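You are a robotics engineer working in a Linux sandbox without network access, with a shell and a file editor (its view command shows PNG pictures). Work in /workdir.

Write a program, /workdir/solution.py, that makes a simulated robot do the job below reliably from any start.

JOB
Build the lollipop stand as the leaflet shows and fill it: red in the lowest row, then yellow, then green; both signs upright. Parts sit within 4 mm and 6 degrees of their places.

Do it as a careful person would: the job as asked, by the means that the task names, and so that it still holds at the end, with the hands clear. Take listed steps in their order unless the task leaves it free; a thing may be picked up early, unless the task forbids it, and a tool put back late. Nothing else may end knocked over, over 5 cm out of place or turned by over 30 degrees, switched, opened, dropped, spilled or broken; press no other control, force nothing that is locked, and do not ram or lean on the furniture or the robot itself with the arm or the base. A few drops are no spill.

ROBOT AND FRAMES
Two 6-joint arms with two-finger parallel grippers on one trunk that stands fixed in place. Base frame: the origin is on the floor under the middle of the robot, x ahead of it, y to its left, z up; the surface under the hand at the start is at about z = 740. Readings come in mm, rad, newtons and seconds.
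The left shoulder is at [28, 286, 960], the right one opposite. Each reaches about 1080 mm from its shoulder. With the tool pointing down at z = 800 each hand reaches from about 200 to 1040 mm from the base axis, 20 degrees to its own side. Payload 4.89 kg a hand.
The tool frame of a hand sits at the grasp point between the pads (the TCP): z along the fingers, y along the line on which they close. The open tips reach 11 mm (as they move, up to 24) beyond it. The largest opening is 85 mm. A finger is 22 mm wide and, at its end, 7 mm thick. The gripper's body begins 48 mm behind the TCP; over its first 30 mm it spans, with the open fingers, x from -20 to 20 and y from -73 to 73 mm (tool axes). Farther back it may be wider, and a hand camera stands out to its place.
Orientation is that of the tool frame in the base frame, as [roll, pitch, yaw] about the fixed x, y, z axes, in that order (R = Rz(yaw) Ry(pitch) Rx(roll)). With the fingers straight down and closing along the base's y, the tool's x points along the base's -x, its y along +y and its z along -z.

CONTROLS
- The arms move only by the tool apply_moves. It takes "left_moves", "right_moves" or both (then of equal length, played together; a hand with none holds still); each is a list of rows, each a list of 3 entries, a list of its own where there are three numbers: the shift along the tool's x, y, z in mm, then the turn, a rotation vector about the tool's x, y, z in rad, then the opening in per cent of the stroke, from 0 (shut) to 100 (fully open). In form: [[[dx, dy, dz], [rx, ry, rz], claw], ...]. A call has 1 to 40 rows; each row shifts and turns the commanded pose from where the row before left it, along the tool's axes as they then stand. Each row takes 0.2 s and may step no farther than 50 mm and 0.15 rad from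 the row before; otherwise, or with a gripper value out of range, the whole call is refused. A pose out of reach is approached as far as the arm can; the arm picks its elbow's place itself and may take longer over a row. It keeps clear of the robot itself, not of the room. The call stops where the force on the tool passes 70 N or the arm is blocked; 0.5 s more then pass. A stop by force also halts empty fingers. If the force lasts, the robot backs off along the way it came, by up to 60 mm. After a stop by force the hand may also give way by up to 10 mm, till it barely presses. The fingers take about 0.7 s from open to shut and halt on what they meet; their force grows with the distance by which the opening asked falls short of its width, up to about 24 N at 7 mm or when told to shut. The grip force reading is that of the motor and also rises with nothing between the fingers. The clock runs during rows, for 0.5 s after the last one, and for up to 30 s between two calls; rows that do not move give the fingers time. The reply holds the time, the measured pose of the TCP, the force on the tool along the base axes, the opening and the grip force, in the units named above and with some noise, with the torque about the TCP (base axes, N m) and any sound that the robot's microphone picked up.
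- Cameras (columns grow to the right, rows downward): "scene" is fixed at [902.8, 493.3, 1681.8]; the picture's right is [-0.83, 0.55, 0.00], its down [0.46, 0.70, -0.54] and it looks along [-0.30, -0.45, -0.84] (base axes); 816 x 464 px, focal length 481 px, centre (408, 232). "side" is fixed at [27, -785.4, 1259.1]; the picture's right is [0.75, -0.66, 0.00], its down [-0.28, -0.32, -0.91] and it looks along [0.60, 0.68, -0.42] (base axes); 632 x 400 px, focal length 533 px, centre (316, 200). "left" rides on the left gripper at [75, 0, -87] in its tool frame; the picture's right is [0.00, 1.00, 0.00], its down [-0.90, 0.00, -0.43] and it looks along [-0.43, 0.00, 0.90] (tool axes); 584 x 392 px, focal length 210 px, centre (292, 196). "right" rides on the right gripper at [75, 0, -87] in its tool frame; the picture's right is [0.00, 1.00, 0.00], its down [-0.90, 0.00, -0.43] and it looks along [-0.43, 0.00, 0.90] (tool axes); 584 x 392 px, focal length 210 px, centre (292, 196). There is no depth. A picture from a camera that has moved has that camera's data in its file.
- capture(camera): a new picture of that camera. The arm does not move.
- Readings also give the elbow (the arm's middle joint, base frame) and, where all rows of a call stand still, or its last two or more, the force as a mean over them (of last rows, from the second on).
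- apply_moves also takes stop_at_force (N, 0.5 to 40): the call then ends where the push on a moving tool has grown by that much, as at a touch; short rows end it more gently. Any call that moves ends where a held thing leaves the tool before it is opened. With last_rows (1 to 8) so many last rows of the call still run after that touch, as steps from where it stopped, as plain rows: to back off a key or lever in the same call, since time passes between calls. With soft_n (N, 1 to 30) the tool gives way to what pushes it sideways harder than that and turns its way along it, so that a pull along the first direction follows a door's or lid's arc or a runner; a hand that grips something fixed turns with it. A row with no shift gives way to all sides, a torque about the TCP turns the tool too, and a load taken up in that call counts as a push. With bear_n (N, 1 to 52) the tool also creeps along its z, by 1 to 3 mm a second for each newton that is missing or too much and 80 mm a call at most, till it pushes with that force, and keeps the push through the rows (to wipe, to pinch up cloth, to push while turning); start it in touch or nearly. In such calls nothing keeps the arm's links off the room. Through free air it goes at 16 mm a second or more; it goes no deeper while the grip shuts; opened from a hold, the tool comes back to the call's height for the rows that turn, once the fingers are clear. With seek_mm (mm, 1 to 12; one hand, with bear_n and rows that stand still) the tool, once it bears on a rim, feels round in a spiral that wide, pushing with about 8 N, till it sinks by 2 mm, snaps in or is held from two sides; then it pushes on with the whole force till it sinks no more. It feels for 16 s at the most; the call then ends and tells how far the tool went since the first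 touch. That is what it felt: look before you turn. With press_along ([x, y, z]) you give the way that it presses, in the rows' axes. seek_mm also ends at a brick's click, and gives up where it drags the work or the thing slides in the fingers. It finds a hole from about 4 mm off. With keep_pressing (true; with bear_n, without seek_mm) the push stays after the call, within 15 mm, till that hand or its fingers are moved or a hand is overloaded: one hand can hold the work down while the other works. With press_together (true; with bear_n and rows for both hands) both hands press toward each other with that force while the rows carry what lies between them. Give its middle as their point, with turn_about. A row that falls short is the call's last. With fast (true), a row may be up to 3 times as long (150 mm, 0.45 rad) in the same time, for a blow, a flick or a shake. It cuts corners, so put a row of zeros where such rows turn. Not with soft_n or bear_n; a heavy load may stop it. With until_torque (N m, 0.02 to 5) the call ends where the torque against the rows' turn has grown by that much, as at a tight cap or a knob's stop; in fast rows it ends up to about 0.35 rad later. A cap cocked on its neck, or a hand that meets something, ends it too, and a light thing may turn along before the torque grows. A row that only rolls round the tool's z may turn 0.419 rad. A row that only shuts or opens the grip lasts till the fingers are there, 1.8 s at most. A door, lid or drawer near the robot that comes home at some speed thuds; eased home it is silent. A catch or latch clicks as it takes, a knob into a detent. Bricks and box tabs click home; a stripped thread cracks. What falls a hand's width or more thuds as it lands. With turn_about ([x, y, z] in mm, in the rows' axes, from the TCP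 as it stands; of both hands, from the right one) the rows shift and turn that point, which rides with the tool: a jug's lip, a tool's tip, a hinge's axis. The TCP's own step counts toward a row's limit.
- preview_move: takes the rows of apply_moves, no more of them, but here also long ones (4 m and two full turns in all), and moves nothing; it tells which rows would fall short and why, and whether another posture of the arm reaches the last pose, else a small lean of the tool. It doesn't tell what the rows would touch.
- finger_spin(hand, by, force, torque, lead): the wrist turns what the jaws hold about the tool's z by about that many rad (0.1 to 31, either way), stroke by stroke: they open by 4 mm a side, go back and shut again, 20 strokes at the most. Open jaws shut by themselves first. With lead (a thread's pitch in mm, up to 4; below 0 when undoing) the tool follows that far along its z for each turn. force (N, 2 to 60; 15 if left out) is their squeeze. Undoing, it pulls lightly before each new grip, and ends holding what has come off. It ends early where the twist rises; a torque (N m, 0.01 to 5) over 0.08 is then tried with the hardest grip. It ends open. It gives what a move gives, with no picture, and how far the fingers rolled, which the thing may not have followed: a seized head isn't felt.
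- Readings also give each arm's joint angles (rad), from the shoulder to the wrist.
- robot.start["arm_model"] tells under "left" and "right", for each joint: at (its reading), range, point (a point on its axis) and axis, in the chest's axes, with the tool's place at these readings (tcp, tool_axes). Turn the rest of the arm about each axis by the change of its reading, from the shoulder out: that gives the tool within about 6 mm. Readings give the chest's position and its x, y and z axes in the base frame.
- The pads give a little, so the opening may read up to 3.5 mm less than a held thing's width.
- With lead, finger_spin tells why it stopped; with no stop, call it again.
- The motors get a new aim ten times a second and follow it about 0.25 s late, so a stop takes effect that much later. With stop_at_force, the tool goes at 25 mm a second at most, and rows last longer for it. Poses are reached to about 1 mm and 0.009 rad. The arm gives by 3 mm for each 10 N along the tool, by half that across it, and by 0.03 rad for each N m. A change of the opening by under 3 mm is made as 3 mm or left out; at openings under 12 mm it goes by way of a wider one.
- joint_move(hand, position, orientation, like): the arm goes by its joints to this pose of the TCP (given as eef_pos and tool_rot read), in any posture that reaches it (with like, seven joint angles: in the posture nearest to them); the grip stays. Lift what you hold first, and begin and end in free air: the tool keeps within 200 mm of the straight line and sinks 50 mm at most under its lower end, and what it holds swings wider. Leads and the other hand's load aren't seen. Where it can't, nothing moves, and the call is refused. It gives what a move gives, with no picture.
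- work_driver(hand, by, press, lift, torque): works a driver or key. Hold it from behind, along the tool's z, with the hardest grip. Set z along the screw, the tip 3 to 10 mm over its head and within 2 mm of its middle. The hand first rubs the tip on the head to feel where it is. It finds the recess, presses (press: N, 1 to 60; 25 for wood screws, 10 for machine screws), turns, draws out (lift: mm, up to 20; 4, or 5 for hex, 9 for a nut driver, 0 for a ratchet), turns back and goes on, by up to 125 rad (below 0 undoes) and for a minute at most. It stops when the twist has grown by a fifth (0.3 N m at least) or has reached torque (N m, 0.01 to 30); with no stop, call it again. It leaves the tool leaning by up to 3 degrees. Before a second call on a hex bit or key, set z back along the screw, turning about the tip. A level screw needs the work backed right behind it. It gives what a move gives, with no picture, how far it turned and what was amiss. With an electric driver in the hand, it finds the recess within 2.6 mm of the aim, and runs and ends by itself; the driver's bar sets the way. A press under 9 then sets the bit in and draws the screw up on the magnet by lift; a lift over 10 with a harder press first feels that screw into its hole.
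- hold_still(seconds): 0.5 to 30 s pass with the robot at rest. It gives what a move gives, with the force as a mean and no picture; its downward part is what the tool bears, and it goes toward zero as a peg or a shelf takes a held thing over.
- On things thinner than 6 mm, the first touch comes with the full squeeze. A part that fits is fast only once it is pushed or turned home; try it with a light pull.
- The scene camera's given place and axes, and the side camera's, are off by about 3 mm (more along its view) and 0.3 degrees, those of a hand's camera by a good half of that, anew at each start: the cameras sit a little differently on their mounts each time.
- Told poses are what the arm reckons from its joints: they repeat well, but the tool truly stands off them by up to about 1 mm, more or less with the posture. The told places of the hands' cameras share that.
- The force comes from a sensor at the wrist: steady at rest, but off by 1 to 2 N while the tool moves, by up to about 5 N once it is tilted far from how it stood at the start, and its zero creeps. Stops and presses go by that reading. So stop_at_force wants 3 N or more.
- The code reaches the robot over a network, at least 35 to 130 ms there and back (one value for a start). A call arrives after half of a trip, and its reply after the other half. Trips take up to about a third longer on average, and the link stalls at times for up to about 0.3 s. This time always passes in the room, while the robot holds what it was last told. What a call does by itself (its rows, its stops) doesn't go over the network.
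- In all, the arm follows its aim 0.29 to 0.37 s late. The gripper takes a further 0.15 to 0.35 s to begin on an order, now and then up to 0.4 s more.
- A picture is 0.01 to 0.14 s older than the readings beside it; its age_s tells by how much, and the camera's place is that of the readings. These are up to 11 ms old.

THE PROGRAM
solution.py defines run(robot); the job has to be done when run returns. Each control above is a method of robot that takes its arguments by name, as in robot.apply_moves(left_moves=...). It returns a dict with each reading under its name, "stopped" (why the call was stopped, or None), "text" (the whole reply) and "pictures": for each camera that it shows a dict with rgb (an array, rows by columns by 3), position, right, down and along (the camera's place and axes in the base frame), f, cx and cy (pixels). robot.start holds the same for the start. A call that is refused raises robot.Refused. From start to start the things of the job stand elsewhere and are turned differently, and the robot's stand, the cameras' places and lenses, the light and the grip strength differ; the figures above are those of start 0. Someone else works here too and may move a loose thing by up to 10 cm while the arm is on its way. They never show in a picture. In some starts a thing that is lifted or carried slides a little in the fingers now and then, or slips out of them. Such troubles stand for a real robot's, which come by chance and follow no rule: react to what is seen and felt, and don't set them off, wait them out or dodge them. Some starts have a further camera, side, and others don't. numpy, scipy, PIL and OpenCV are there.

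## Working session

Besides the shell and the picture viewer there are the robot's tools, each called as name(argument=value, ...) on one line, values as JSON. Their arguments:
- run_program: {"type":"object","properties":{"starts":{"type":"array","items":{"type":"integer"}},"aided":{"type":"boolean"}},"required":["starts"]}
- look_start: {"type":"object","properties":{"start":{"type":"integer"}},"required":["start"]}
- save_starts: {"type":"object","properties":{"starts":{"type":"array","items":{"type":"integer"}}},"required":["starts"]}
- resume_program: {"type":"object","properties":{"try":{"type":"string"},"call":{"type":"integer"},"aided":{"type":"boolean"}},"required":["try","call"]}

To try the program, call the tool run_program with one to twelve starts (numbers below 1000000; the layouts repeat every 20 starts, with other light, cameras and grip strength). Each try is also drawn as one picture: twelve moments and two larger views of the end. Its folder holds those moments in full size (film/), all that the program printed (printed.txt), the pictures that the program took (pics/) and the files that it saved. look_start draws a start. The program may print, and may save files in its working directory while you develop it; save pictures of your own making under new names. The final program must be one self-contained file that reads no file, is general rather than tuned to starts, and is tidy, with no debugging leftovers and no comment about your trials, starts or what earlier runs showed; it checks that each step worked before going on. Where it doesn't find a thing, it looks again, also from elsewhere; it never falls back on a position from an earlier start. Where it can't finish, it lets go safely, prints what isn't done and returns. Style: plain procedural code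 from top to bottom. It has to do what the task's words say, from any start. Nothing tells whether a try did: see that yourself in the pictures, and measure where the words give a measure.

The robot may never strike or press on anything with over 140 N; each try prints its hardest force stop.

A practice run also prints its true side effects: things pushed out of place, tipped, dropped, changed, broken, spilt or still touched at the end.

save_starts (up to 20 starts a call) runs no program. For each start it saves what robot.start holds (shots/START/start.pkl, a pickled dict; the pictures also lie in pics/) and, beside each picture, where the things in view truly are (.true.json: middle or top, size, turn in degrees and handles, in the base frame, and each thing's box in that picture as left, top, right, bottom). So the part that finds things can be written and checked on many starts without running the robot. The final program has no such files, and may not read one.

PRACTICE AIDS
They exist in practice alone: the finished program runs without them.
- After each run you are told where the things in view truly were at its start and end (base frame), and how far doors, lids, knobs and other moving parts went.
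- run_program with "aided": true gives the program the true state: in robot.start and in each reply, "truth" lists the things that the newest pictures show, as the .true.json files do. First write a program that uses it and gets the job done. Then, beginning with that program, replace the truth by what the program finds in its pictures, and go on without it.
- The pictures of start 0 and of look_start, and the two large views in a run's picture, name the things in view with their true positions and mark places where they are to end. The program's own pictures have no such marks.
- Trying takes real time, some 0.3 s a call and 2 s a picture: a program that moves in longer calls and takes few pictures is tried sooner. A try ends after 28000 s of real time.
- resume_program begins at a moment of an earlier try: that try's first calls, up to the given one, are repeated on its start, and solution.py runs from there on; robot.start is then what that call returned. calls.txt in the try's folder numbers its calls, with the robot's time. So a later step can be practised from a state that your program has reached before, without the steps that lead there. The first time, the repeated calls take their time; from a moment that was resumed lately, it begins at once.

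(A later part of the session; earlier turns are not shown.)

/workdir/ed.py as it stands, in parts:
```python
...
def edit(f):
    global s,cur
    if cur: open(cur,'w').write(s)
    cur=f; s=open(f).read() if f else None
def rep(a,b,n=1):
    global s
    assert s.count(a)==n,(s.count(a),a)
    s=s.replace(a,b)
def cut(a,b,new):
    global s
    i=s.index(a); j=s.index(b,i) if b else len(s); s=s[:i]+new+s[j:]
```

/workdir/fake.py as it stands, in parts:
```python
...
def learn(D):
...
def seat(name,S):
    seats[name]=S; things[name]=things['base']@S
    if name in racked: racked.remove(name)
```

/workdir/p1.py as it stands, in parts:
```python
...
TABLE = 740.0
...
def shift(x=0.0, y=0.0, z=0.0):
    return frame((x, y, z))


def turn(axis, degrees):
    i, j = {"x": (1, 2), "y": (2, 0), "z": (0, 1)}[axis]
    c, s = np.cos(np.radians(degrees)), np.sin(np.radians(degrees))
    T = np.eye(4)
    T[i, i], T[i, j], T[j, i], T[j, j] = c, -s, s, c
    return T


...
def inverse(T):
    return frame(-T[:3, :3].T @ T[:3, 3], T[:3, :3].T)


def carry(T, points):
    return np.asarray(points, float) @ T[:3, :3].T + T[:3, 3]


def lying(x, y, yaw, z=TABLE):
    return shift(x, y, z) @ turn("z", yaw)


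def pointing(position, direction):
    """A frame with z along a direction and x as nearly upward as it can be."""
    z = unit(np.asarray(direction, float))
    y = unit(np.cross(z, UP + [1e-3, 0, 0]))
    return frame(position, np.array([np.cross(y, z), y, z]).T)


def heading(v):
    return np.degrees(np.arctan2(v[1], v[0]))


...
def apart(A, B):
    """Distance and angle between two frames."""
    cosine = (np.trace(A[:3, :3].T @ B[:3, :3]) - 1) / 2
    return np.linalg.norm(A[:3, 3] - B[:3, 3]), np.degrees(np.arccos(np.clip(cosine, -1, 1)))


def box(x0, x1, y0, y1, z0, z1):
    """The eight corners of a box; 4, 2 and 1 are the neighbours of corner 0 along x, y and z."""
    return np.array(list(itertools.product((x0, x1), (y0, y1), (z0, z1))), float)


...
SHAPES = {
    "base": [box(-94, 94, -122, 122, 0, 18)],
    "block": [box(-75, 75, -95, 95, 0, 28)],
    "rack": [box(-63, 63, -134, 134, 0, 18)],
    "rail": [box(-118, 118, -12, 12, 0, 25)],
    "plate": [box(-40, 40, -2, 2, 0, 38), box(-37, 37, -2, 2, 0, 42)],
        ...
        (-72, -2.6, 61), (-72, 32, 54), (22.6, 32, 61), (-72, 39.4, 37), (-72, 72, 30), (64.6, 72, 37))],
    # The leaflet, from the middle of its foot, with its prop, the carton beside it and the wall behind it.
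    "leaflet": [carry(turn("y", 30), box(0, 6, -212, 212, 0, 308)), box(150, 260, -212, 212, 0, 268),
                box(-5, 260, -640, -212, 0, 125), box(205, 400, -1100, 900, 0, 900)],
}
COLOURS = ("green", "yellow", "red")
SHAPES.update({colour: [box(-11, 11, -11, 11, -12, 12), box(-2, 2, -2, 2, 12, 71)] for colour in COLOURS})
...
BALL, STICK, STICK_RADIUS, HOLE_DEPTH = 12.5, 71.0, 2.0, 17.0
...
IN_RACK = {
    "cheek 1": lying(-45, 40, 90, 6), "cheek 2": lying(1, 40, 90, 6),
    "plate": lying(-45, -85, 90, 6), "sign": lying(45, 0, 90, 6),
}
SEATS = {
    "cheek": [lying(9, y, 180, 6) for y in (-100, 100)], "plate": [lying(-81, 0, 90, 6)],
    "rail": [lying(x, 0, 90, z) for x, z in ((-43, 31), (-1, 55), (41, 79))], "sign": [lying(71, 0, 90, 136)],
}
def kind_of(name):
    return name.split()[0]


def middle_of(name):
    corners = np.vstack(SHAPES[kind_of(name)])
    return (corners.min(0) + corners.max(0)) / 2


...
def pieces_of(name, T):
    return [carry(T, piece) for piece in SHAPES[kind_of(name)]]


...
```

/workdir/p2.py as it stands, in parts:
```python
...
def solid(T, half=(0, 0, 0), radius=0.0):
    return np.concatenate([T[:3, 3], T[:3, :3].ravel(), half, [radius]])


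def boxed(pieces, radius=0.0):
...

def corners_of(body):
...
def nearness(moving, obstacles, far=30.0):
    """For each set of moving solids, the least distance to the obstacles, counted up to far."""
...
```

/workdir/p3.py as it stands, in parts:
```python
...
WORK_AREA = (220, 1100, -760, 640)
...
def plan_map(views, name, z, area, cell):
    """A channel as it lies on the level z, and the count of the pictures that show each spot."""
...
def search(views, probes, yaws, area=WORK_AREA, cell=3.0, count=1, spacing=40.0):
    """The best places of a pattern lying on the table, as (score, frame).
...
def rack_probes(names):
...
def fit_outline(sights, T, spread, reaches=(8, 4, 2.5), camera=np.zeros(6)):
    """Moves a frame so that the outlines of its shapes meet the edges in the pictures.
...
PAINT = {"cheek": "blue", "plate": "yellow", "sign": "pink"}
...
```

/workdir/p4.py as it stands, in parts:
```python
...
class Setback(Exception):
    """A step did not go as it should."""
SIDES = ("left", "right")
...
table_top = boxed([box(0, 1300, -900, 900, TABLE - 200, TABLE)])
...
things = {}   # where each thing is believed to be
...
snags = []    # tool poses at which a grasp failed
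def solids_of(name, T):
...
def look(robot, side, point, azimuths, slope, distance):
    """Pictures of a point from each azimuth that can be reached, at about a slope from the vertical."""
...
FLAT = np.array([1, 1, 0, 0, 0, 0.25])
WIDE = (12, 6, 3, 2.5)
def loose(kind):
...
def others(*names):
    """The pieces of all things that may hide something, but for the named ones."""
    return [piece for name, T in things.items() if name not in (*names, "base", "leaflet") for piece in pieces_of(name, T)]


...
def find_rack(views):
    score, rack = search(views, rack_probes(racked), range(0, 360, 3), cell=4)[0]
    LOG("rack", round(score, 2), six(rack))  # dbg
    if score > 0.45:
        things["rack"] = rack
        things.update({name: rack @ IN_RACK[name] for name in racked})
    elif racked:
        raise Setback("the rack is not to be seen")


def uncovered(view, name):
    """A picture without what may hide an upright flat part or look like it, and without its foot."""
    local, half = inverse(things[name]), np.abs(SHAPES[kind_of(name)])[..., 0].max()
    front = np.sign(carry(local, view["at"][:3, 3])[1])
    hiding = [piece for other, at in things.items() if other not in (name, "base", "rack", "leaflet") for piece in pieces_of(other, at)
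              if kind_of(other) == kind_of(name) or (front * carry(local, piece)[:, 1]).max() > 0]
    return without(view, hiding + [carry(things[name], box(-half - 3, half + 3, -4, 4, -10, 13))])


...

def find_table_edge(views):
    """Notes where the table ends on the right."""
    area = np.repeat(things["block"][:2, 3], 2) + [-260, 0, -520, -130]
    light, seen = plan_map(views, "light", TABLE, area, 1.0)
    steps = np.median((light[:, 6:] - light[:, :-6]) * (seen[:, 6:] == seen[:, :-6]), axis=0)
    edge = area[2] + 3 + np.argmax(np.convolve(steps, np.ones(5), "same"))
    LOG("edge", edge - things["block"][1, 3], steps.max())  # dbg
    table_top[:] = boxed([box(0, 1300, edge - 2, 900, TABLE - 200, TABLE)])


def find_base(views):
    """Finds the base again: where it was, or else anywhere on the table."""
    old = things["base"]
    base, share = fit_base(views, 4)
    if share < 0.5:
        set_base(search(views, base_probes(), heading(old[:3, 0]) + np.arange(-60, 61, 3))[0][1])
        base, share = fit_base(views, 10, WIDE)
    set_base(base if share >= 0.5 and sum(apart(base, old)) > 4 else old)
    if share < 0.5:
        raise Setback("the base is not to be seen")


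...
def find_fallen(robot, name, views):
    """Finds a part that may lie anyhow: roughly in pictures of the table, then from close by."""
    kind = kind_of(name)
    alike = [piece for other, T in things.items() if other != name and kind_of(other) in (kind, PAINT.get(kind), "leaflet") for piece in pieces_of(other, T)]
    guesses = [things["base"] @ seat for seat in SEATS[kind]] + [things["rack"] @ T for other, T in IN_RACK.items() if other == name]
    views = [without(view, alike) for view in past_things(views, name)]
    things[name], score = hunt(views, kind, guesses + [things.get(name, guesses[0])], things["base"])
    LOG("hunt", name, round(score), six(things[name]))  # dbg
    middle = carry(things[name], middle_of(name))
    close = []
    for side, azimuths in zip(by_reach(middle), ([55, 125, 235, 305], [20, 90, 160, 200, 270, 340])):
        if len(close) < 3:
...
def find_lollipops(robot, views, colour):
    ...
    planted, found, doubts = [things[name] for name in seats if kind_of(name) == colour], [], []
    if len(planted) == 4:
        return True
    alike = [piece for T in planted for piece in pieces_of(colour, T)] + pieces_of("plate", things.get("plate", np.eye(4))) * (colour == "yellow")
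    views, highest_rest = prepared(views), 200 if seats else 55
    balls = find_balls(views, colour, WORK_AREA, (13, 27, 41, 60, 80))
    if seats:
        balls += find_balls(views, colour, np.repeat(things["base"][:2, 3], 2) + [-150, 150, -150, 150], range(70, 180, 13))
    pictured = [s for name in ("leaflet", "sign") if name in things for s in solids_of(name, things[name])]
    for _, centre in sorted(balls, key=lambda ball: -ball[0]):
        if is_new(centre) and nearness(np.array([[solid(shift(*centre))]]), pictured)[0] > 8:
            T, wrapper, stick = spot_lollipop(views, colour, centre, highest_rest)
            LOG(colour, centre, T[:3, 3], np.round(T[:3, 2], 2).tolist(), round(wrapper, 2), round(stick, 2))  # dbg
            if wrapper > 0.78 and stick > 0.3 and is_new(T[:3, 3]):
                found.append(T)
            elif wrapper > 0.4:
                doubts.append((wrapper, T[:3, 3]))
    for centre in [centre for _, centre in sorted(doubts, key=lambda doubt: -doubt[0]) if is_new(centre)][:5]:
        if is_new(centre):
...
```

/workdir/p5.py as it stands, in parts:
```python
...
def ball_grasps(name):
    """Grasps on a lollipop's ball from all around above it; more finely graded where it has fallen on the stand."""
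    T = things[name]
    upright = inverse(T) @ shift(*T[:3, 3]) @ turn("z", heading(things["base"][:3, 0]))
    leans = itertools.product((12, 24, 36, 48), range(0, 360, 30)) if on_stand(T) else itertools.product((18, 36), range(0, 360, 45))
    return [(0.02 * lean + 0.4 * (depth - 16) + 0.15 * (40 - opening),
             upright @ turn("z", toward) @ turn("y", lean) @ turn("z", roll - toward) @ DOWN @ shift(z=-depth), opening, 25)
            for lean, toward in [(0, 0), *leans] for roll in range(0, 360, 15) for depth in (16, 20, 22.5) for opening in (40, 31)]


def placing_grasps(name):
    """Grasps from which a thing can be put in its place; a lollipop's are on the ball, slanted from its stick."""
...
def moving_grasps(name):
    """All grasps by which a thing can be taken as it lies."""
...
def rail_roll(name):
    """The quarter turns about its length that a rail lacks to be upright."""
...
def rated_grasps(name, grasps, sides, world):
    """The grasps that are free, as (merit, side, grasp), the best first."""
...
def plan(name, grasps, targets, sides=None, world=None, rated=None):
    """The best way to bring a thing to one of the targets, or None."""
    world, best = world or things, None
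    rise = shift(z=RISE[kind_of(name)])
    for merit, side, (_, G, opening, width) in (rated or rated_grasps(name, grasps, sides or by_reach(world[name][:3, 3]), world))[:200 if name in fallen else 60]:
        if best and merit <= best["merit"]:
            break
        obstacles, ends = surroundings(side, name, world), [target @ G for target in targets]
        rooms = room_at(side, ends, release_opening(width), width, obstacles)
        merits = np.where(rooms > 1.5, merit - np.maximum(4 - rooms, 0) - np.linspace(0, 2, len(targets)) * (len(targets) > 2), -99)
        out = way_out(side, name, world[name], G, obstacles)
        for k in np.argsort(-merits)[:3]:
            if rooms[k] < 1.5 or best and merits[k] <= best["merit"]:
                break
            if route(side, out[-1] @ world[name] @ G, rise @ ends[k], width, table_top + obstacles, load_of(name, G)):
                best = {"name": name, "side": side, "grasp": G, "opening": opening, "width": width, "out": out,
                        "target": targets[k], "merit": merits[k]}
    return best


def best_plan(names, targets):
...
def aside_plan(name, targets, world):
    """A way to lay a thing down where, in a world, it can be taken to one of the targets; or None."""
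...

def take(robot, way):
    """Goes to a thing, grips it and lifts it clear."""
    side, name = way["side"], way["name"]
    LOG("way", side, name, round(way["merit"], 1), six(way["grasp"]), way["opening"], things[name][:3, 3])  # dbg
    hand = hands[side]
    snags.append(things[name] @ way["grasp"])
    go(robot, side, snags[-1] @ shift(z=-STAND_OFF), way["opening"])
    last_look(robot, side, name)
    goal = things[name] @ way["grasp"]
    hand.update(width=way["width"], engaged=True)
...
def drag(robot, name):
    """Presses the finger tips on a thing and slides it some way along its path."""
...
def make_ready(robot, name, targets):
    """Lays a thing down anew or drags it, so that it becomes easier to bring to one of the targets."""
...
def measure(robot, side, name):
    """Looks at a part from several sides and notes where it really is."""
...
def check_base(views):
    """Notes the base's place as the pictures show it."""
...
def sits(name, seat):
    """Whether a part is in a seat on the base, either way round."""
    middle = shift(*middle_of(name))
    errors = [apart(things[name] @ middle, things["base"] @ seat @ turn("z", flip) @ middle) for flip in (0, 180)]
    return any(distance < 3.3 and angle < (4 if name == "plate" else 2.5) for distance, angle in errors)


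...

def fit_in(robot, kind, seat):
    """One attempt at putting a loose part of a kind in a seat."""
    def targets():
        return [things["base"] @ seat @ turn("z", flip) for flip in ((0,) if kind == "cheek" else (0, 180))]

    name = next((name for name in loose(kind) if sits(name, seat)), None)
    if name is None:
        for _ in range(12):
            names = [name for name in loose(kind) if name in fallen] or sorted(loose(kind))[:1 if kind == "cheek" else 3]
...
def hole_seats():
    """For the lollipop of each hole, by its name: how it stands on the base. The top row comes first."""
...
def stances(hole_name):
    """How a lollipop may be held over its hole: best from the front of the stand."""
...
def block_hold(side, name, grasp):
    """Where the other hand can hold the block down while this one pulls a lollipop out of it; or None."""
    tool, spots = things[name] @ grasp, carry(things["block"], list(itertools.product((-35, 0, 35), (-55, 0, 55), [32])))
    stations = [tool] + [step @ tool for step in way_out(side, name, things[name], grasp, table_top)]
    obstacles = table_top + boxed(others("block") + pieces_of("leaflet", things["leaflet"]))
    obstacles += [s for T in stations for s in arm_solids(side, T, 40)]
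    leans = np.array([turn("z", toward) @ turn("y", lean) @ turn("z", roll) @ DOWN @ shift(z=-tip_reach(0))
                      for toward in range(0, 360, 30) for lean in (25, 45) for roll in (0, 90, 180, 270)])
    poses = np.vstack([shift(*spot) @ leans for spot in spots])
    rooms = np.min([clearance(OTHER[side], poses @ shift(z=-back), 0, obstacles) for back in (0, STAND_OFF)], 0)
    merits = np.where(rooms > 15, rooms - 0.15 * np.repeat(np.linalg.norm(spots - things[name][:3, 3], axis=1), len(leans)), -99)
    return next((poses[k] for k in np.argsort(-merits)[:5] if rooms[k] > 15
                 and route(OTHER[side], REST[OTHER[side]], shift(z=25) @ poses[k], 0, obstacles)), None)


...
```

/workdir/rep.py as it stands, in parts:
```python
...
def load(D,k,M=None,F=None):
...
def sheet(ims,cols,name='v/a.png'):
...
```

```bash
cd /workdir && cat mt.py; ls runs/056_start238/film; python - <<'E'
import json,glob,os
D='runs/056_start238'
C=open(D+'/calls.txt').read().splitlines()
F=sorted(glob.glob(D+'/pics/*.json'),key=lambda f:int(os.path.basename(f).split('_')[0]))
print(len(C),len(F))
import numpy as np
last=None
for f in F:
    n=int(os.path.basename(f).split('_')[0])
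    if 440<n<580:
        p=json.load(open(f)); print(os.path.basename(f),np.round(p['position']).tolist(),np.round(p['along'],2).tolist())
E
```

```text
# montage of a run's pictures: mt.py dir first last [step] [scale]
import sys,glob,os,cv2,numpy as np
D=sys.argv[1]; a,b=int(sys.argv[2]),int(sys.argv[3]); st=int(sys.argv[4]) if len(sys.argv)>4 else 1; sc=float(sys.argv[5]) if len(sys.argv)>5 else .55
F=sorted([f for f in glob.glob(f'runs/{D}/pics/*.png') if a<=int(os.path.basename(f).split('_')[0])<=b],key=lambda f:int(os.path.basename(f).split('_')[0]))[::st]
ims=[]
for f in F:
    im=cv2.resize(cv2.imread(f),(int(584*sc),int(392*sc)),interpolation=cv2.INTER_AREA); cv2.putText(im,os.path.basename(f)[:-4],(3,14),0,.45,(0,255,255),1); ims.append(im)
c=int(1300/(584*sc)); ims+=[np.zeros_like(ims[0])]*(-len(ims)%c)
cv2.imwrite('v/a.png',np.vstack([np.hstack(ims[i:i+c]) for i in range(0,len(ims),c)])); print(len(F))
00_0s.png
01_39s.png
02_137s.png
03_195s.png
04_313s.png
05_441s.png
06_683s.png
07_945s.png
08_1166s.png
09_1382s.png
10_1708s.png
11_1980s.png
953 297
452_right.json [452.0, -454.0, 935.0] [0.05, -0.26, -0.97]
457_right.json [463.0, -498.0, 927.0] [0.04, -0.26, -0.96]
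461_right.json [515.0, 4.0, 950.0] [0.93, -0.01, -0.37]
466_right.json [467.0, 2.0, 975.0] [0.93, -0.0, -0.38]
469_right.json [477.0, -220.0, 934.0] [-0.24, -0.15, -0.96]
474_right.json [437.0, -243.0, 927.0] [-0.24, -0.15, -0.96]
478_right.json [474.0, -135.0, 929.0] [0.92, 0.0, -0.4]
486_right.json [425.0, -134.0, 955.0] [0.92, 0.0, -0.4]
490_right.json [684.0, -278.0, 933.0] [0.26, 0.13, -0.96]
495_right.json [726.0, -256.0, 926.0] [0.26, 0.12, -0.96]
499_right.json [491.0, -26.0, 929.0] [0.79, -0.46, -0.4]
508_right.json [449.0, -3.0, 957.0] [0.79, -0.45, -0.41]
512_right.json [525.0, -492.0, 942.0] [0.07, -0.06, -1.0]
517_right.json [551.0, -514.0, 927.0] [0.07, -0.06, -1.0]
521_right.json [471.0, -43.0, 901.0] [0.98, 0.0, -0.2]
526_right.json [414.0, -43.0, 918.0] [0.98, 0.0, -0.21]
530_right.json [800.0, -207.0, 925.0] [-0.3, 0.31, -0.9]
541_right.json [481.0, -355.0, 1163.0] [0.18, 0.0, -0.98]
543_right.json [636.0, -355.0, 1148.0] [0.43, -0.0, -0.9]
545_right.json [636.0, -55.0, 1148.0] [0.43, 0.0, -0.9]
547_right.json [481.0, -55.0, 1163.0] [0.18, 0.0, -0.98]
551_left.json [480.0, 305.0, 1164.0] [0.18, 0.0, -0.98]
554_left.json [635.0, 305.0, 1147.0] [0.43, -0.0, -0.9]
558_right.json [538.0, 43.0, 1041.0] [0.38, -0.66, -0.65]
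560_right.json [475.0, -66.0, 1041.0] [0.76, 0.0, -0.65]
563_right.json [537.0, -176.0, 1040.0] [0.38, 0.66, -0.65]
565_right.json [748.0, -28.0, 1029.0] [-0.52, -0.36, -0.78]
567_right.json [660.0, 156.0, 963.0] [-0.23, -0.87, -0.43]
570_right.json [440.0, 97.0, 963.0] [0.64, -0.64, -0.43]
573_right.json [380.0, -126.0, 963.0] [0.87, 0.23, -0.43]
576_right.json [542.0, -289.0, 963.0] [0.23, 0.87, -0.43]
578_right.json [764.0, -228.0, 964.0] [-0.63, 0.64, -0.44]
```

View /workdir/runs/056_start238/film.png

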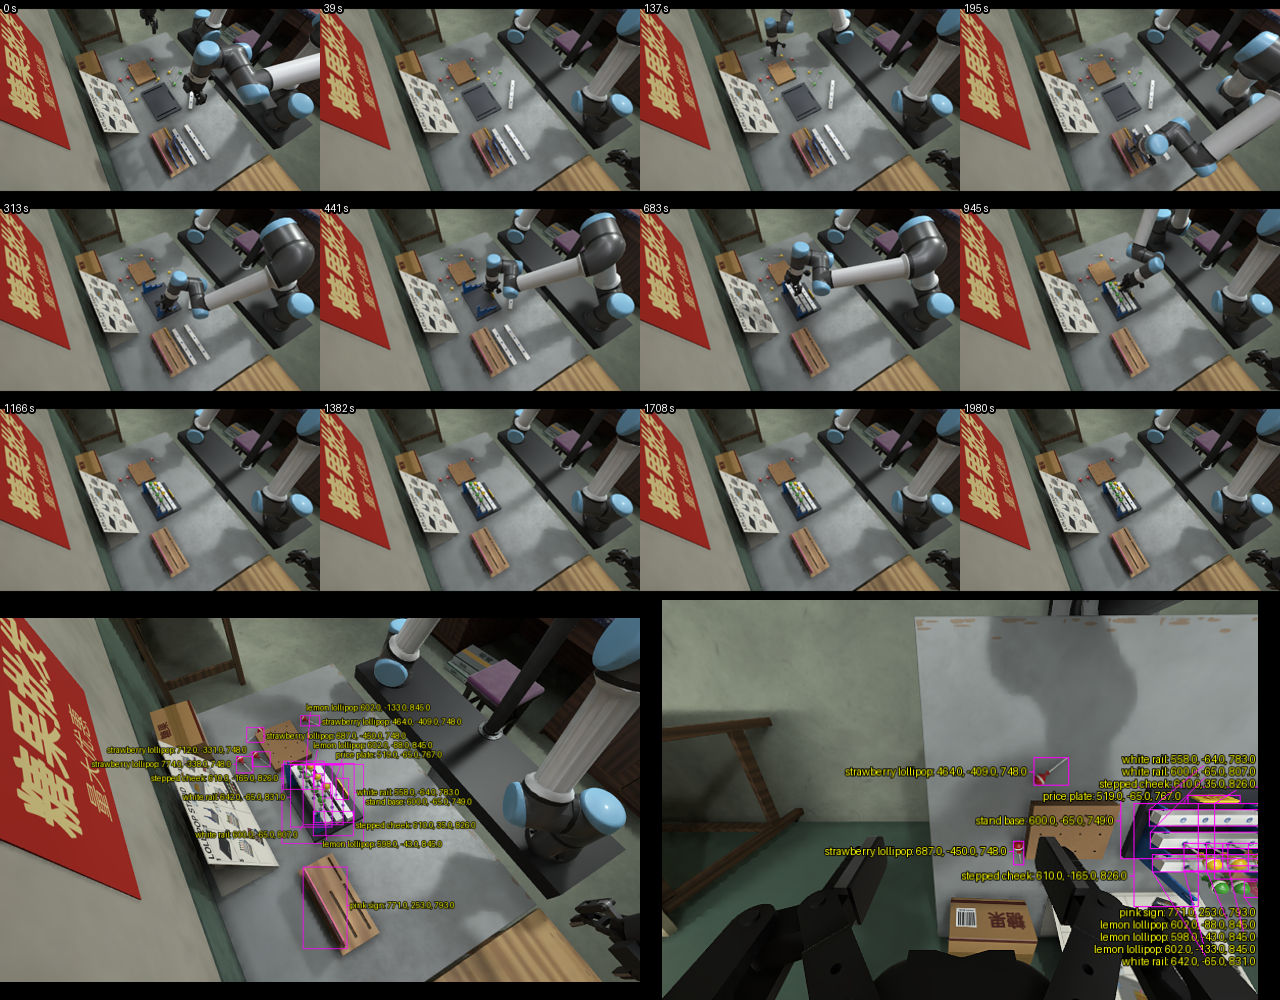

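```bash
cd /workdir && mkdir -p old/c13 && cp p?.py old/c13/ && cat ed.py && python - <<'E'
exec(open('ed.py').read())
edit('p1.py')
rep('''    # The leaflet, from the middle of its foot, with its prop, the carton beside it and the wall behind it.
    "leaflet": [carry(turn("y", 30), box(0, 6, -212, 212, 0, 308)), box(150, 260, -212, 212, 0, 268),
                box(-5, 260, -640, -212, 0, 125), box(205, 400, -1100, 900, 0, 900)],
}
''','''    # The leaflet, from the middle of its foot, with its prop and the wall behind it; and the carton on its right.
    "leaflet": [carry(turn("y", 30), box(0, 6, -212, 212, 0, 308)), box(150, 260, -212, 212, 0, 268), box(205, 400, -1100, 900, 0, 900)],
    "carton": [box(0, 230, -640, -212, 0, 125)],
}
BACKDROP = ("leaflet", "carton")
''')
edit('p4.py')
rep('''if name not in (*names, "base", "leaflet") for''','''if name not in (*names, "base", *BACKDROP) for''')
rep('''other not in (name, "base", "rack", "leaflet")''','''other not in (name, "base", "rack", *BACKDROP)''')
rep('''(kind, PAINT.get(kind), "leaflet")''','''(kind, PAINT.get(kind), *BACKDROP)''')
rep('''for name in ("leaflet", "sign") if name in things''','''for name in (*BACKDROP, "sign") if name in things''')
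rep('''pictured)[0] > 8:''','''pictured)[0] > 5:''')
cut('def find_table_edge','def find_base','''def steepest_rise(views, name, area, axis):
    """Where along x or y a channel rises most steeply, within an area of the table."""
    values, seen = (np.moveaxis(image, axis, 0) for image in plan_map(views, name, TABLE, area, 1.0))
    steps = np.median((values[6:] - values[:-6]) * (seen[6:] == seen[:-6]), axis=1)
    return area[2 * axis] + 3 + np.argmax(np.convolve(steps, np.ones(5), "same"))


def find_borders(views):
    """Notes where the free table ends: at its right edge, at the leaflet and at the carton."""
    edge = steepest_rise(views, "light", np.repeat(things["block"][:2, 3], 2) + [-260, 0, -520, -130], 1)
    table_top[:] = boxed([box(0, 1300, edge - 2, 900, TABLE - 200, TABLE)])
    leaflet, share, _ = fit_outline([(view, SHAPES["leaflet"][:1], "white") for view in views], things["leaflet"], 8 * FLAT, WIDE)
    LOG("edge", edge - things["block"][1, 3], round(share, 2), six(inverse(things["leaflet"]) @ leaflet))  # dbg
    if share > 0.4:
        things["leaflet"] = leaflet
    x, y = things["leaflet"][:2, 3]
    things["carton"] = lying(steepest_rise(views, "wood", np.array([x, x + 70, y - 400, y - 290]), 0) - 1, y, 0)
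    LOG("carton", things["carton"][0, 3] - things["block"][0, 3], x - things["block"][0, 3], y - things["block"][1, 3])  # dbg


''')
rep('find_table_edge(views)','find_borders(views)')
edit('p5.py')
rep('''boxed(others("block") + pieces_of("leaflet", things["leaflet"]))''','''[s for other, T in things.items() if other != "block" for s in solids_of(other, T)]''')
rep('''np.linspace(0, 2, len(targets)) * (len(targets) > 2), -99)''','''np.linspace(0, 2, len(targets)) * (kind_of(name) in ("cheek", *COLOURS)), -99)''')
rep('''    """Whether a part is in a seat on the base, either way round."""
    middle = shift(*middle_of(name))
    errors = [apart(things[name] @ middle, things["base"] @ seat @ turn("z", flip) @ middle) for flip in (0, 180)]
''','''    """Whether a part is in a seat on the base; all but the cheeks may face either way."""
    middle, flips = shift(*middle_of(name)), (0,) if kind_of(name) == "cheek" else (0, 180)
    errors = [apart(things[name] @ middle, things["base"] @ seat @ turn("z", flip) @ middle) for flip in flips]
''')
cut('def fit_in(','        take(robot, way)\n        insert_part','''def targets_in(seat, name):
    """How a part may be put in a seat. A cheek that has fallen over may go in facing back, to be taken anew from there."""
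    flips = (0,) if kind_of(name) == "cheek" and things[name][2, 2] > 0.9 else (0, 180)
    return [things["base"] @ seat @ turn("z", flip) for flip in flips]


def fit_in(robot, kind, seat):
    """One attempt at putting a loose part of a kind in a seat."""
    name = next((name for name in loose(kind) if sits(name, seat)), None)
    if name is None:
        for _ in range(12):
            names = [name for name in loose(kind) if name in fallen] or sorted(loose(kind))[:1 if kind == "cheek" else 3]
            way = names and best_plan([name for name in names if kind != "rail" or rail_roll(name) == 0], targets_in(seat, names[0]))
            if way or not names:
                break
            make_ready(robot, names[0], targets_in(seat, names[0]))
        if not way:
            raise Setback("no grasp is free")
        name, side = way["name"], way["side"]
        check_base(look(robot, side, carry(things["base"], seat[:3, 3] * [0, 0, 0.5]), heading(things["base"][:3, 0]) + np.array([0, 120, 240]), 20, 280))
        measure(robot, side, name)
        way = plan(name, placing_grasps(name), targets_in(seat, name), [side])
        if way is None:
            raise Setback("no grasp is free")
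''')
edit(None)
E
grep -n "def fit_in" -A32 p5.py; nproc; free -g
```

```text
cur=None; s=None
def edit(f):
    global s,cur
    if cur: open(cur,'w').write(s)
    cur=f; s=open(f).read() if f else None
def rep(a,b,n=1):
    global s
    assert s.count(a)==n,(s.count(a),a)
    s=s.replace(a,b)
def cut(a,b,new):
    global s
    i=s.index(a); j=s.index(b,i) if b else len(s); s=s[:i]+new+s[j:]
529:def fit_in(robot, kind, seat):
530-    """One attempt at putting a loose part of a kind in a seat."""
531-    name = next((name for name in loose(kind) if sits(name, seat)), None)
532-    if name is None:
533-        for _ in range(12):
534-            names = [name for name in loose(kind) if name in fallen] or sorted(loose(kind))[:1 if kind == "cheek" else 3]
535-            way = names and best_plan([name for name in names if kind != "rail" or rail_roll(name) == 0], targets_in(seat, names[0]))
536-            if way or not names:
537-                break
538-            make_ready(robot, names[0], targets_in(seat, names[0]))
539-        if not way:
540-            raise Setback("no grasp is free")
541-        name, side = way["name"], way["side"]
542-        check_base(look(robot, side, carry(things["base"], seat[:3, 3] * [0, 0, 0.5]), heading(things["base"][:3, 0]) + np.array([0, 120, 240]), 20, 280))
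543-        measure(robot, side, name)
544-        way = plan(name, placing_grasps(name), targets_in(seat, name), [side])
545-        if way is None:
546-            raise Setback("no grasp is free")
547-        take(robot, way)
548-        insert_part(robot, way)
549-        things[name] = way["target"]
550-    else:
551-        side = by_reach(things[name][:3, 3])[0]
552-    check_base(measure(robot, side, name))
553-    LOG("sits", six(inverse(things["base"] @ seat) @ things[name]))  # dbg
554-    if not sits(name, seat):
555-        raise Setback("it does not sit right")
556-    seats[name] = inverse(things["base"]) @ things[name]
557-
558-
559-# ---------------------------------------------------------------- filling the stand
560-
561-def hole_seats():
2
               total        used        free      shared  buff/cache   available
Mem:               3           0           3           0           0           3
Swap:              0           0           0
```

```bash
cd /workdir && mkdir -p st_old && mv st/05*.pkl st_old/ && cat > mkst.py <<'E'
import sys
exec(open('fake.py').read())
def LOG(*a):
    if a[0] in ('edge','carton'): print(*a,end=' | ')
for D in sys.argv[1:]:
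    print(D,end=' ')
    try: learn(D); print(len(things),flush=True)
    except Exception as e: print('ERR',repr(e)[:100],flush=True)
E
export OMP_NUM_THREADS=1 OPENBLAS_NUM_THREADS=1
(python mkst.py runs/052_start20[0-8] runs/052_start217 runs/056_start231 > a.log 2>&1 &) ; python mkst.py runs/053_start2{09,10,11,12,13,14,15,16,18,19} runs/056_start232 runs/056_start237 > b.log 2>&1; sleep 5; cat a.log b.log
```

```text
runs/052_start200 edge -332.0 0.63 [-3.7 -9.2  0.   0.   0.   1.2] | carton 246.60609308483117 216.60609308483117 178.91167213208018 | 24
runs/052_start201 edge -331.0 0.6 [8.3 0.3 0.  0.  0.  0.1] | carton 249.38094870950056 218.38094870950056 180.8634809657063 | 24
runs/052_start202 edge -332.0 0.73 [ 4.3  1.3  0.   0.   0.  -0.4] | carton 249.31141497769931 220.31141497769931 220.4141990490905 | 24
runs/052_start203 edge -332.0 0.58 [-1.1  1.   0.   0.   0.   0.1] | carton 247.13844785924232 210.13844785924232 181.10945365259008 | 24
runs/052_start204 edge -330.00000000000006 0.82 [-4.2  4.5  0.   0.   0.   0.3] | carton 246.09721732641322 222.09721732641322 169.6726776181751 | 24
runs/052_start205 edge -331.00000000000006 0.71 [5.4 3.9 0.  0.  0.  0. ] | carton 248.85761745469506 215.85761745469506 183.28554774355644 | 24
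runs/052_start206 edge -330.0 0.72 [0.3 3.  0.  0.  0.  0.1] | carton 248.287104496207 216.287104496207 181.56461150954053 | 24
runs/052_start207 edge -332.00000000000006 0.64 [ 3.7  1.4  0.   0.   0.  -0.1] | carton 244.59559587237516 224.59559587237516 159.74538108639933 | 24
runs/052_start208 edge -332.0 0.78 [4.7 0.4 0.  0.  0.  0.1] | carton 248.2244693476016 215.2244693476016 181.65024423904393 | 24
runs/052_start217 edge -332.0 0.8 [3.9 3.1 0.  0.  0.  0.7] | carton 247.67327703636386 214.67327703636386 210.20894909674115 | 24
runs/056_start231 edge -331.0 0.71 [-0.1 -0.8  0.   0.   0.  -0.2] | carton 244.95915474367905 212.95915474367905 179.8739672517604 | 24
runs/053_start209 ERR Setback('the rack is not to be seen')
runs/053_start210 edge -331.0 0.64 [-0.4 -2.4  0.   0.   0.  -1.1] | carton 245.8658517369405 210.8658517369405 170.96067131689304 | 24
runs/053_start211 edge -331.0 0.72 [ 1.7 -0.9  0.   0.   0.  -0.2] | carton 247.02228929233024 215.02228929233024 181.45353725129473 | 24
runs/053_start212 edge -332.0 0.71 [ 2.5  2.5  0.   0.   0.  -0.4] | carton 247.05824630755296 217.05824630755296 174.93053005871823 | 24
runs/053_start213 edge -330.99999999999994 0.76 [1.  1.5 0.  0.  0.  1. ] | carton 246.5152922385398 215.5152922385398 171.43121933083523 | 24
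runs/053_start214 edge -331.00000000000006 0.76 [ 1.9 -0.7  0.   0.   0.  -0.3] | carton 247.54876559717366 216.54876559717366 190.30406636126384 | 24
runs/053_start215 edge -331.0 0.82 [ 5.7 -1.   0.   0.   0.   0.3] | carton 247.353412223987 221.353412223987 184.75433266311245 | 24
runs/053_start216 edge -332.99999999999994 0.66 [ 5.6  4.5  0.   0.   0.  -0. ] | carton 249.28896123493485 216.28896123493485 183.49857078689303 | 24
runs/053_start218 edge -331.0 0.84 [ 7.6 -1.7  0.   0.   0.   0.6] | carton 247.5699182499726 222.5699182499726 206.82523570900682 | 24
runs/053_start219 edge -331.99999999999994 0.68 [ 5.6  0.6  0.   0.   0.  -0.5] | carton 245.81519813076602 221.81519813076602 170.61617692339217 | 24
runs/056_start232 edge -331.00000000000006 0.73 [ 3.8  3.2  0.   0.   0.  -0.3] | carton 245.07449109859556 219.07449109859556 174.30079976167764 | 24
runs/056_start237 edge -331.99999999999994 0.81 [0.1 0.5 0.  0.  0.  0.5] | carton 248.57304187042996 211.57304187042996 213.40489073116728 | 24
```

```bash
cd /workdir && export OMP_NUM_THREADS=1 && cat runs/053_start209/printed.txt; cat > t15.py <<'E'
import sys
exec(open('fake.py').read())
D='runs/053_start209'
try: learn(D)
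except Exception as e: print('ERR',repr(e)[:100])
E
python t15.py; python mt.py 053_start209 1 30 1 0.55
```

```text
looking over the table: the rack is not to be seen
The stand is built and filled.
leaflet 0.99 [828.   0. 740.   0.   0.   0.]
base 0.8 [598.  83. 740.   0.   0.   0.]
rack 0.43 [672. 400. 740.   0.   0. -15.]
ERR Setback('the rack is not to be seen')
8
```

View /workdir/v/a.png

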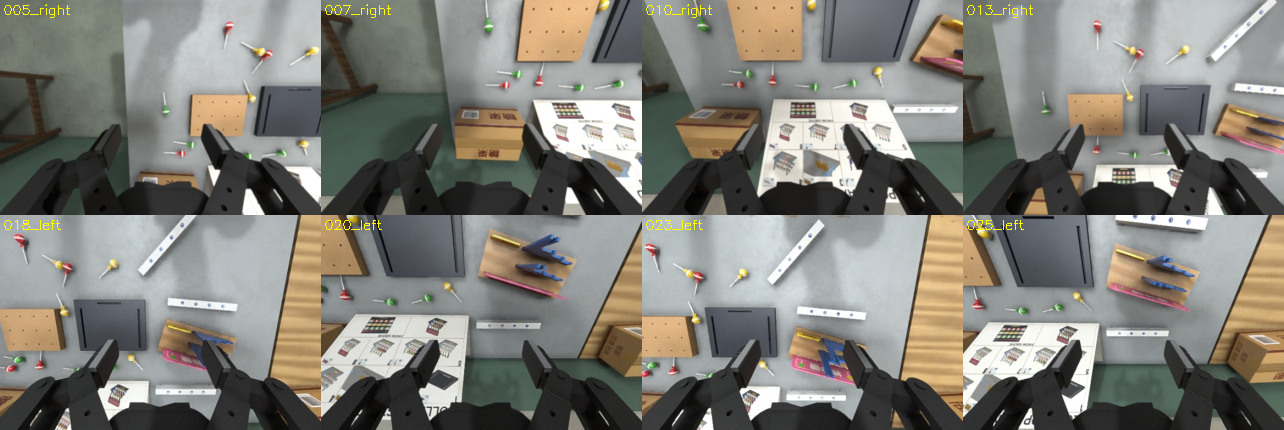

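```bash
cd /workdir && export OMP_NUM_THREADS=1 && cat > t16.py <<'E'
import sys
exec(open('fake.py').read())
def LOG(*a): pass
class Stop(Exception): pass
def find_rack(views):
    for names in (list(IN_RACK),['cheek 2','plate','sign'],['sign'],[]):
        print([round(s,2) for s,_ in search(views, rack_probes(names), range(0, 360, 3), cell=4,count=2,spacing=100)],end=' ')
    print(flush=True); raise Stop
ex=os.path.exists
os.path.exists=lambda p: False if p.startswith('st/') else ex(p)
for D in sys.argv[1:]:
    print(D,end=' ')
    try: learn(D)
    except Stop: pass
E
(python t16.py runs/052_start20[0-8] runs/052_start217 > a.log 2>&1 &) ; python t16.py runs/053_start2{09,10,11,12,13,14,15,16,18,19} > b.log 2>&1; sleep 8; cat a.log b.log
```

```text
runs/052_start200 [0.6, 0.17] [0.61, 0.22] [0.59, 0.39] [0.76, 0.65] 
runs/052_start201 [0.72, 0.21] [0.7, 0.24] [0.68, 0.39] [0.71, 0.65] 
runs/052_start202 [0.73, 0.26] [0.7, 0.24] [0.7, 0.39] [0.67, 0.65] 
runs/052_start203 [0.67, 0.18] [0.69, 0.2] [0.73, 0.35] [0.76, 0.74] 
runs/052_start204 [0.79, 0.48] [0.74, 0.37] [0.58, 0.41] [0.65, 0.63] 
runs/052_start205 [0.68, 0.2] [0.68, 0.22] [0.66, 0.4] [0.68, 0.59] 
runs/052_start206 [0.7, 0.2] [0.68, 0.23] [0.67, 0.37] [0.8, 0.67] 
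runs/052_start207 [0.7, 0.22] [0.7, 0.23] [0.65, 0.39] [0.69, 0.59] 
runs/052_start208 [0.7, 0.23] [0.67, 0.21] [0.66, 0.36] [0.71, 0.71] 
runs/052_start217 [0.69, 0.21] [0.67, 0.24] [0.67, 0.39] [0.8, 0.7] 
runs/053_start209 [0.43, 0.17] [0.48, 0.19] [0.55, 0.33] [0.75, 0.71] 
runs/053_start210 [0.69, 0.19] [0.68, 0.22] [0.75, 0.37] [0.73, 0.69] 
runs/053_start211 [0.66, 0.2] [0.67, 0.24] [0.67, 0.38] [0.67, 0.66] 
runs/053_start212 [0.78, 0.23] [0.79, 0.25] [0.73, 0.37] [0.78, 0.67] 
runs/053_start213 [0.68, 0.21] [0.71, 0.23] [0.7, 0.39] [0.75, 0.65] 
runs/053_start214 [0.76, 0.23] [0.75, 0.22] [0.71, 0.39] [0.68, 0.62] 
runs/053_start215 [0.66, 0.21] [0.69, 0.23] [0.65, 0.37] [0.72, 0.67] 
runs/053_start216 [0.85, 0.28] [0.81, 0.26] [0.74, 0.41] [0.75, 0.71] 
runs/053_start218 [0.65, 0.21] [0.64, 0.22] [0.65, 0.36] [0.72, 0.72] 
runs/053_start219 [0.73, 0.23] [0.72, 0.24] [0.69, 0.37] [0.77, 0.75] 
```

```bash
cd /workdir && python - <<'E'
exec(open('ed.py').read())
edit('p4.py')
rep('''    score, rack = search(views, rack_probes(racked), range(0, 360, 3), cell=4)[0]
''','''    area = np.repeat(things["rack"][:2, 3], 2) + [-280, 280, -280, 280] if "rack" in things else WORK_AREA
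    score, rack = search(views, rack_probes(racked), range(0, 360, 3), area, cell=4)[0]
''')
rep('''    if score > 0.45:
        things["rack"]''','''    if score > 0.38:
        things["rack"]''')
edit(None)
E
export OMP_NUM_THREADS=1; python mkst.py runs/053_start209
cat > mcl.py <<'E'
# planner-level Monte Carlo: a lollipop that has rolled against something
import sys
exec(open('fake.py').read())
def LOG(*a): pass
def built(D,k):
    learn(D)
    for n in list(things):
        if kind_of(n)=='rail': del things[n]
    seat('cheek 1',SEATS['cheek'][0]); seat('cheek 2',SEATS['cheek'][1]); seat('plate',SEATS['plate'][0])
    for i in range(3): seat(f'rail {i+1}',SEATS['rail'][i])
    H=list(hole_seats().items())
    for n,S in H[:k]:
        del things[loose(kind_of(n))[0]]; seat(n,S)
    hole=H[k][0]; name=loose(kind_of(hole))[0]; return hole,name
def rolled(name,rng):
    obs=[s for n,T in things.items() if n!=name for s in solids_of(n,T)]
    edge=corners_of(table_top[0])[0,1]
    while True:
        p=things['base'][:3,3]+np.r_[rng.normal(size=2)*60,BALL]+np.r_[rng.choice([-1,1])*100,rng.choice([-1,0,1])*150,0]
        d=turn('z',rng.uniform(0,360))[:3,0]
        P=p+d*np.arange(0,rng.uniform(100,600),1.0)[:,None]
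        room=nearness(np.array([[solid(shift(*q),radius=BALL)] for q in P]),obs)
        if room[0]<1: continue
        hit=np.flatnonzero(room<0.3)
        if not len(hit) and rng.random()<0.8: continue
        q=P[hit[0]-1] if len(hit) else P[-1]
        if q[1]<edge+15 or q[0]<things['block'][0,3]-420 or q[1]>640: continue
        for _ in range(20):
            T=pointing(q,(turn('z',rng.uniform(0,360))@turn('y',8.5))[:3,0])
            if nearness(np.array([solids_of(name,T)[1:]]),obs)[0]>-0.5: return T
class Dry(Exception): pass
def go(*a,**k): raise Dry
if __name__=='__main__':
  seed=int(sys.argv[1]); rng=np.random.default_rng(seed); Ds=sorted('runs/'+os.path.basename(f)[:-4] for f in glob.glob('st/05*.pkl'))
  for it in range(int(sys.argv[2])):
    D=Ds[rng.integers(len(Ds))]; k=int(rng.integers(12)); hole,name=built(D,k); things[name]=T=rolled(name,rng); snags[:]=[np.eye(4)]
    t=time.time(); near=min((nearness(np.array([solids_of(name,T)[:1]]),solids_of(n,U))[0],n) for n,U in things.items() if n!=name)
    way=best_plan([name],stances(hole)); how='direct' if way else None
    if not way:
        way=aside_plan(name,stances(hole),things); how='aside' if way else None
    if not way:
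        try: drag(None,name)
        except Dry: how='DRAG'
        except Setback: how='NONE'
    print(seed,it,D[-3:],k,near[1],round(near[0]),(T[:2,3]-things['block'][:2,3]).round(),round(heading(T[:3,2])),how,way and round(way['merit'],1),round(time.time()-t,1),flush=True)
    if how in('DRAG','NONE'): pickle.dump((D,k,T),open(f'st/mcl_{seed}_{it}.pkl','wb'))
E
(timeout 500 python mcl.py 1 150 > a.log 2>&1 &) ; timeout 500 python mcl.py 2 150 > b.log 2>&1; sleep 3; cat a.log b.log | awk '{print $(NF-2)}' | sort | uniq -c; grep -h 'DRAG\|NONE\|Error' a.log b.log
```

```text
runs/053_start209 ERR AssertionError(('left', 'runs/053_start209/pics/031_right.png'))
      8 DRAG
      9 NONE
    252 aside
     28 direct
1 28 237 2 leaflet 0 [204. 238.] -98 NONE None 2.3
1 59 237 10 base 1 [168. 262.] -57 NONE None 2.2
1 62 208 11 base 1 [126. 330.] 84 DRAG None 2.2
1 89 214 9 leaflet 0 [244.  -4.] 53 NONE None 2.4
1 143 201 9 base 1 [ 28. 415.] 169 DRAG None 2.6
1 144 232 0 leaflet 1 [413. 527.] -99 NONE None 2.1
2 12 203 0 block 0 [-88.  29.] 97 DRAG None 2.5
2 14 204 5 base 0 [ 94. 220.] 65 NONE None 2.6
2 21 204 2 leaflet 1 [213. 274.] 144 DRAG None 2.3
2 22 218 6 block 1 [-88.  83.] -92 DRAG None 2.5
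2 33 213 9 leaflet 1 [246.  83.] 69 NONE None 2.2
2 72 213 3 rack 1 [ 66. 559.] -98 DRAG None 2.2
2 74 213 0 rack 1 [ 63. 504.] -92 DRAG None 2.3
2 88 212 10 leaflet 1 [353.  82.] 150 NONE None 2.2
2 102 213 10 rack 1 [136. 422.] 179 DRAG None 2.5
2 129 206 1 carton 1 [ 235. -125.] -111 NONE None 2.3
2 147 232 11 leaflet 0 [356. 133.] 133 NONE None 2.2
```

```bash
cd /workdir && export OMP_NUM_THREADS=1 && cat > t17.py <<'E'
import sys
__name__='x'
exec(open('mcl.py').read())
ims=[]
def draw(name,label):
    im=np.full((300,320,3),255,np.uint8); c=things[name][:2,3]
    def px(p): return np.int32(np.c_[160-(p[:,1]-c[1])*.6,150-(p[:,0]-c[0])*.6])
    for n,T in things.items():
        for P in pieces_of(n,T):
            cv2.polylines(im,[cv2.convexHull(px(P))],True,(0,0,255) if n==name else (150,0,0) if kind_of(n)=='cheek' else (0,0,0),1)
    cv2.putText(im,label,(3,14),0,.45,(0,120,0),1); return im
for f in sorted(glob.glob('st/mcl_*.pkl')):
    D,k,T=pickle.load(open(f,'rb')); hole,name=built(D,k); things[name]=T
    r=rated_grasps(name,moving_grasps(name),SIDES,things)
    real=on_stand
    globals()['on_stand']=lambda T:True
    r2=rated_grasps(name,moving_grasps(name),SIDES,things)
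    globals()['on_stand']=real
    print(f,len(r),len(r2),r and round(r[0][0],1),r2 and round(r2[0][0],1)); ims.append(draw(name,f[7:-4]+f' {len(r)} {len(r2)}'))
sheet(ims,4)
E
python t17.py
```

```text
st/mcl_1_143.pkl 0 2 [] -2.3
st/mcl_1_144.pkl 0 0 [] []
st/mcl_1_28.pkl 0 0 [] []
st/mcl_1_59.pkl 0 0 [] []
st/mcl_1_62.pkl 0 8 [] -0.7
st/mcl_1_89.pkl 0 0 [] []
st/mcl_2_102.pkl 0 2 [] -3.0
st/mcl_2_12.pkl 0 4 [] -2.0
st/mcl_2_129.pkl 0 0 [] []
st/mcl_2_14.pkl 0 0 [] []
st/mcl_2_147.pkl 0 0 [] []
st/mcl_2_21.pkl 0 1 [] -2.1
st/mcl_2_22.pkl 0 0 [] []
st/mcl_2_33.pkl 0 0 [] []
st/mcl_2_72.pkl 0 0 [] []
st/mcl_2_74.pkl 0 0 [] []
st/mcl_2_88.pkl 0 0 [] []
```

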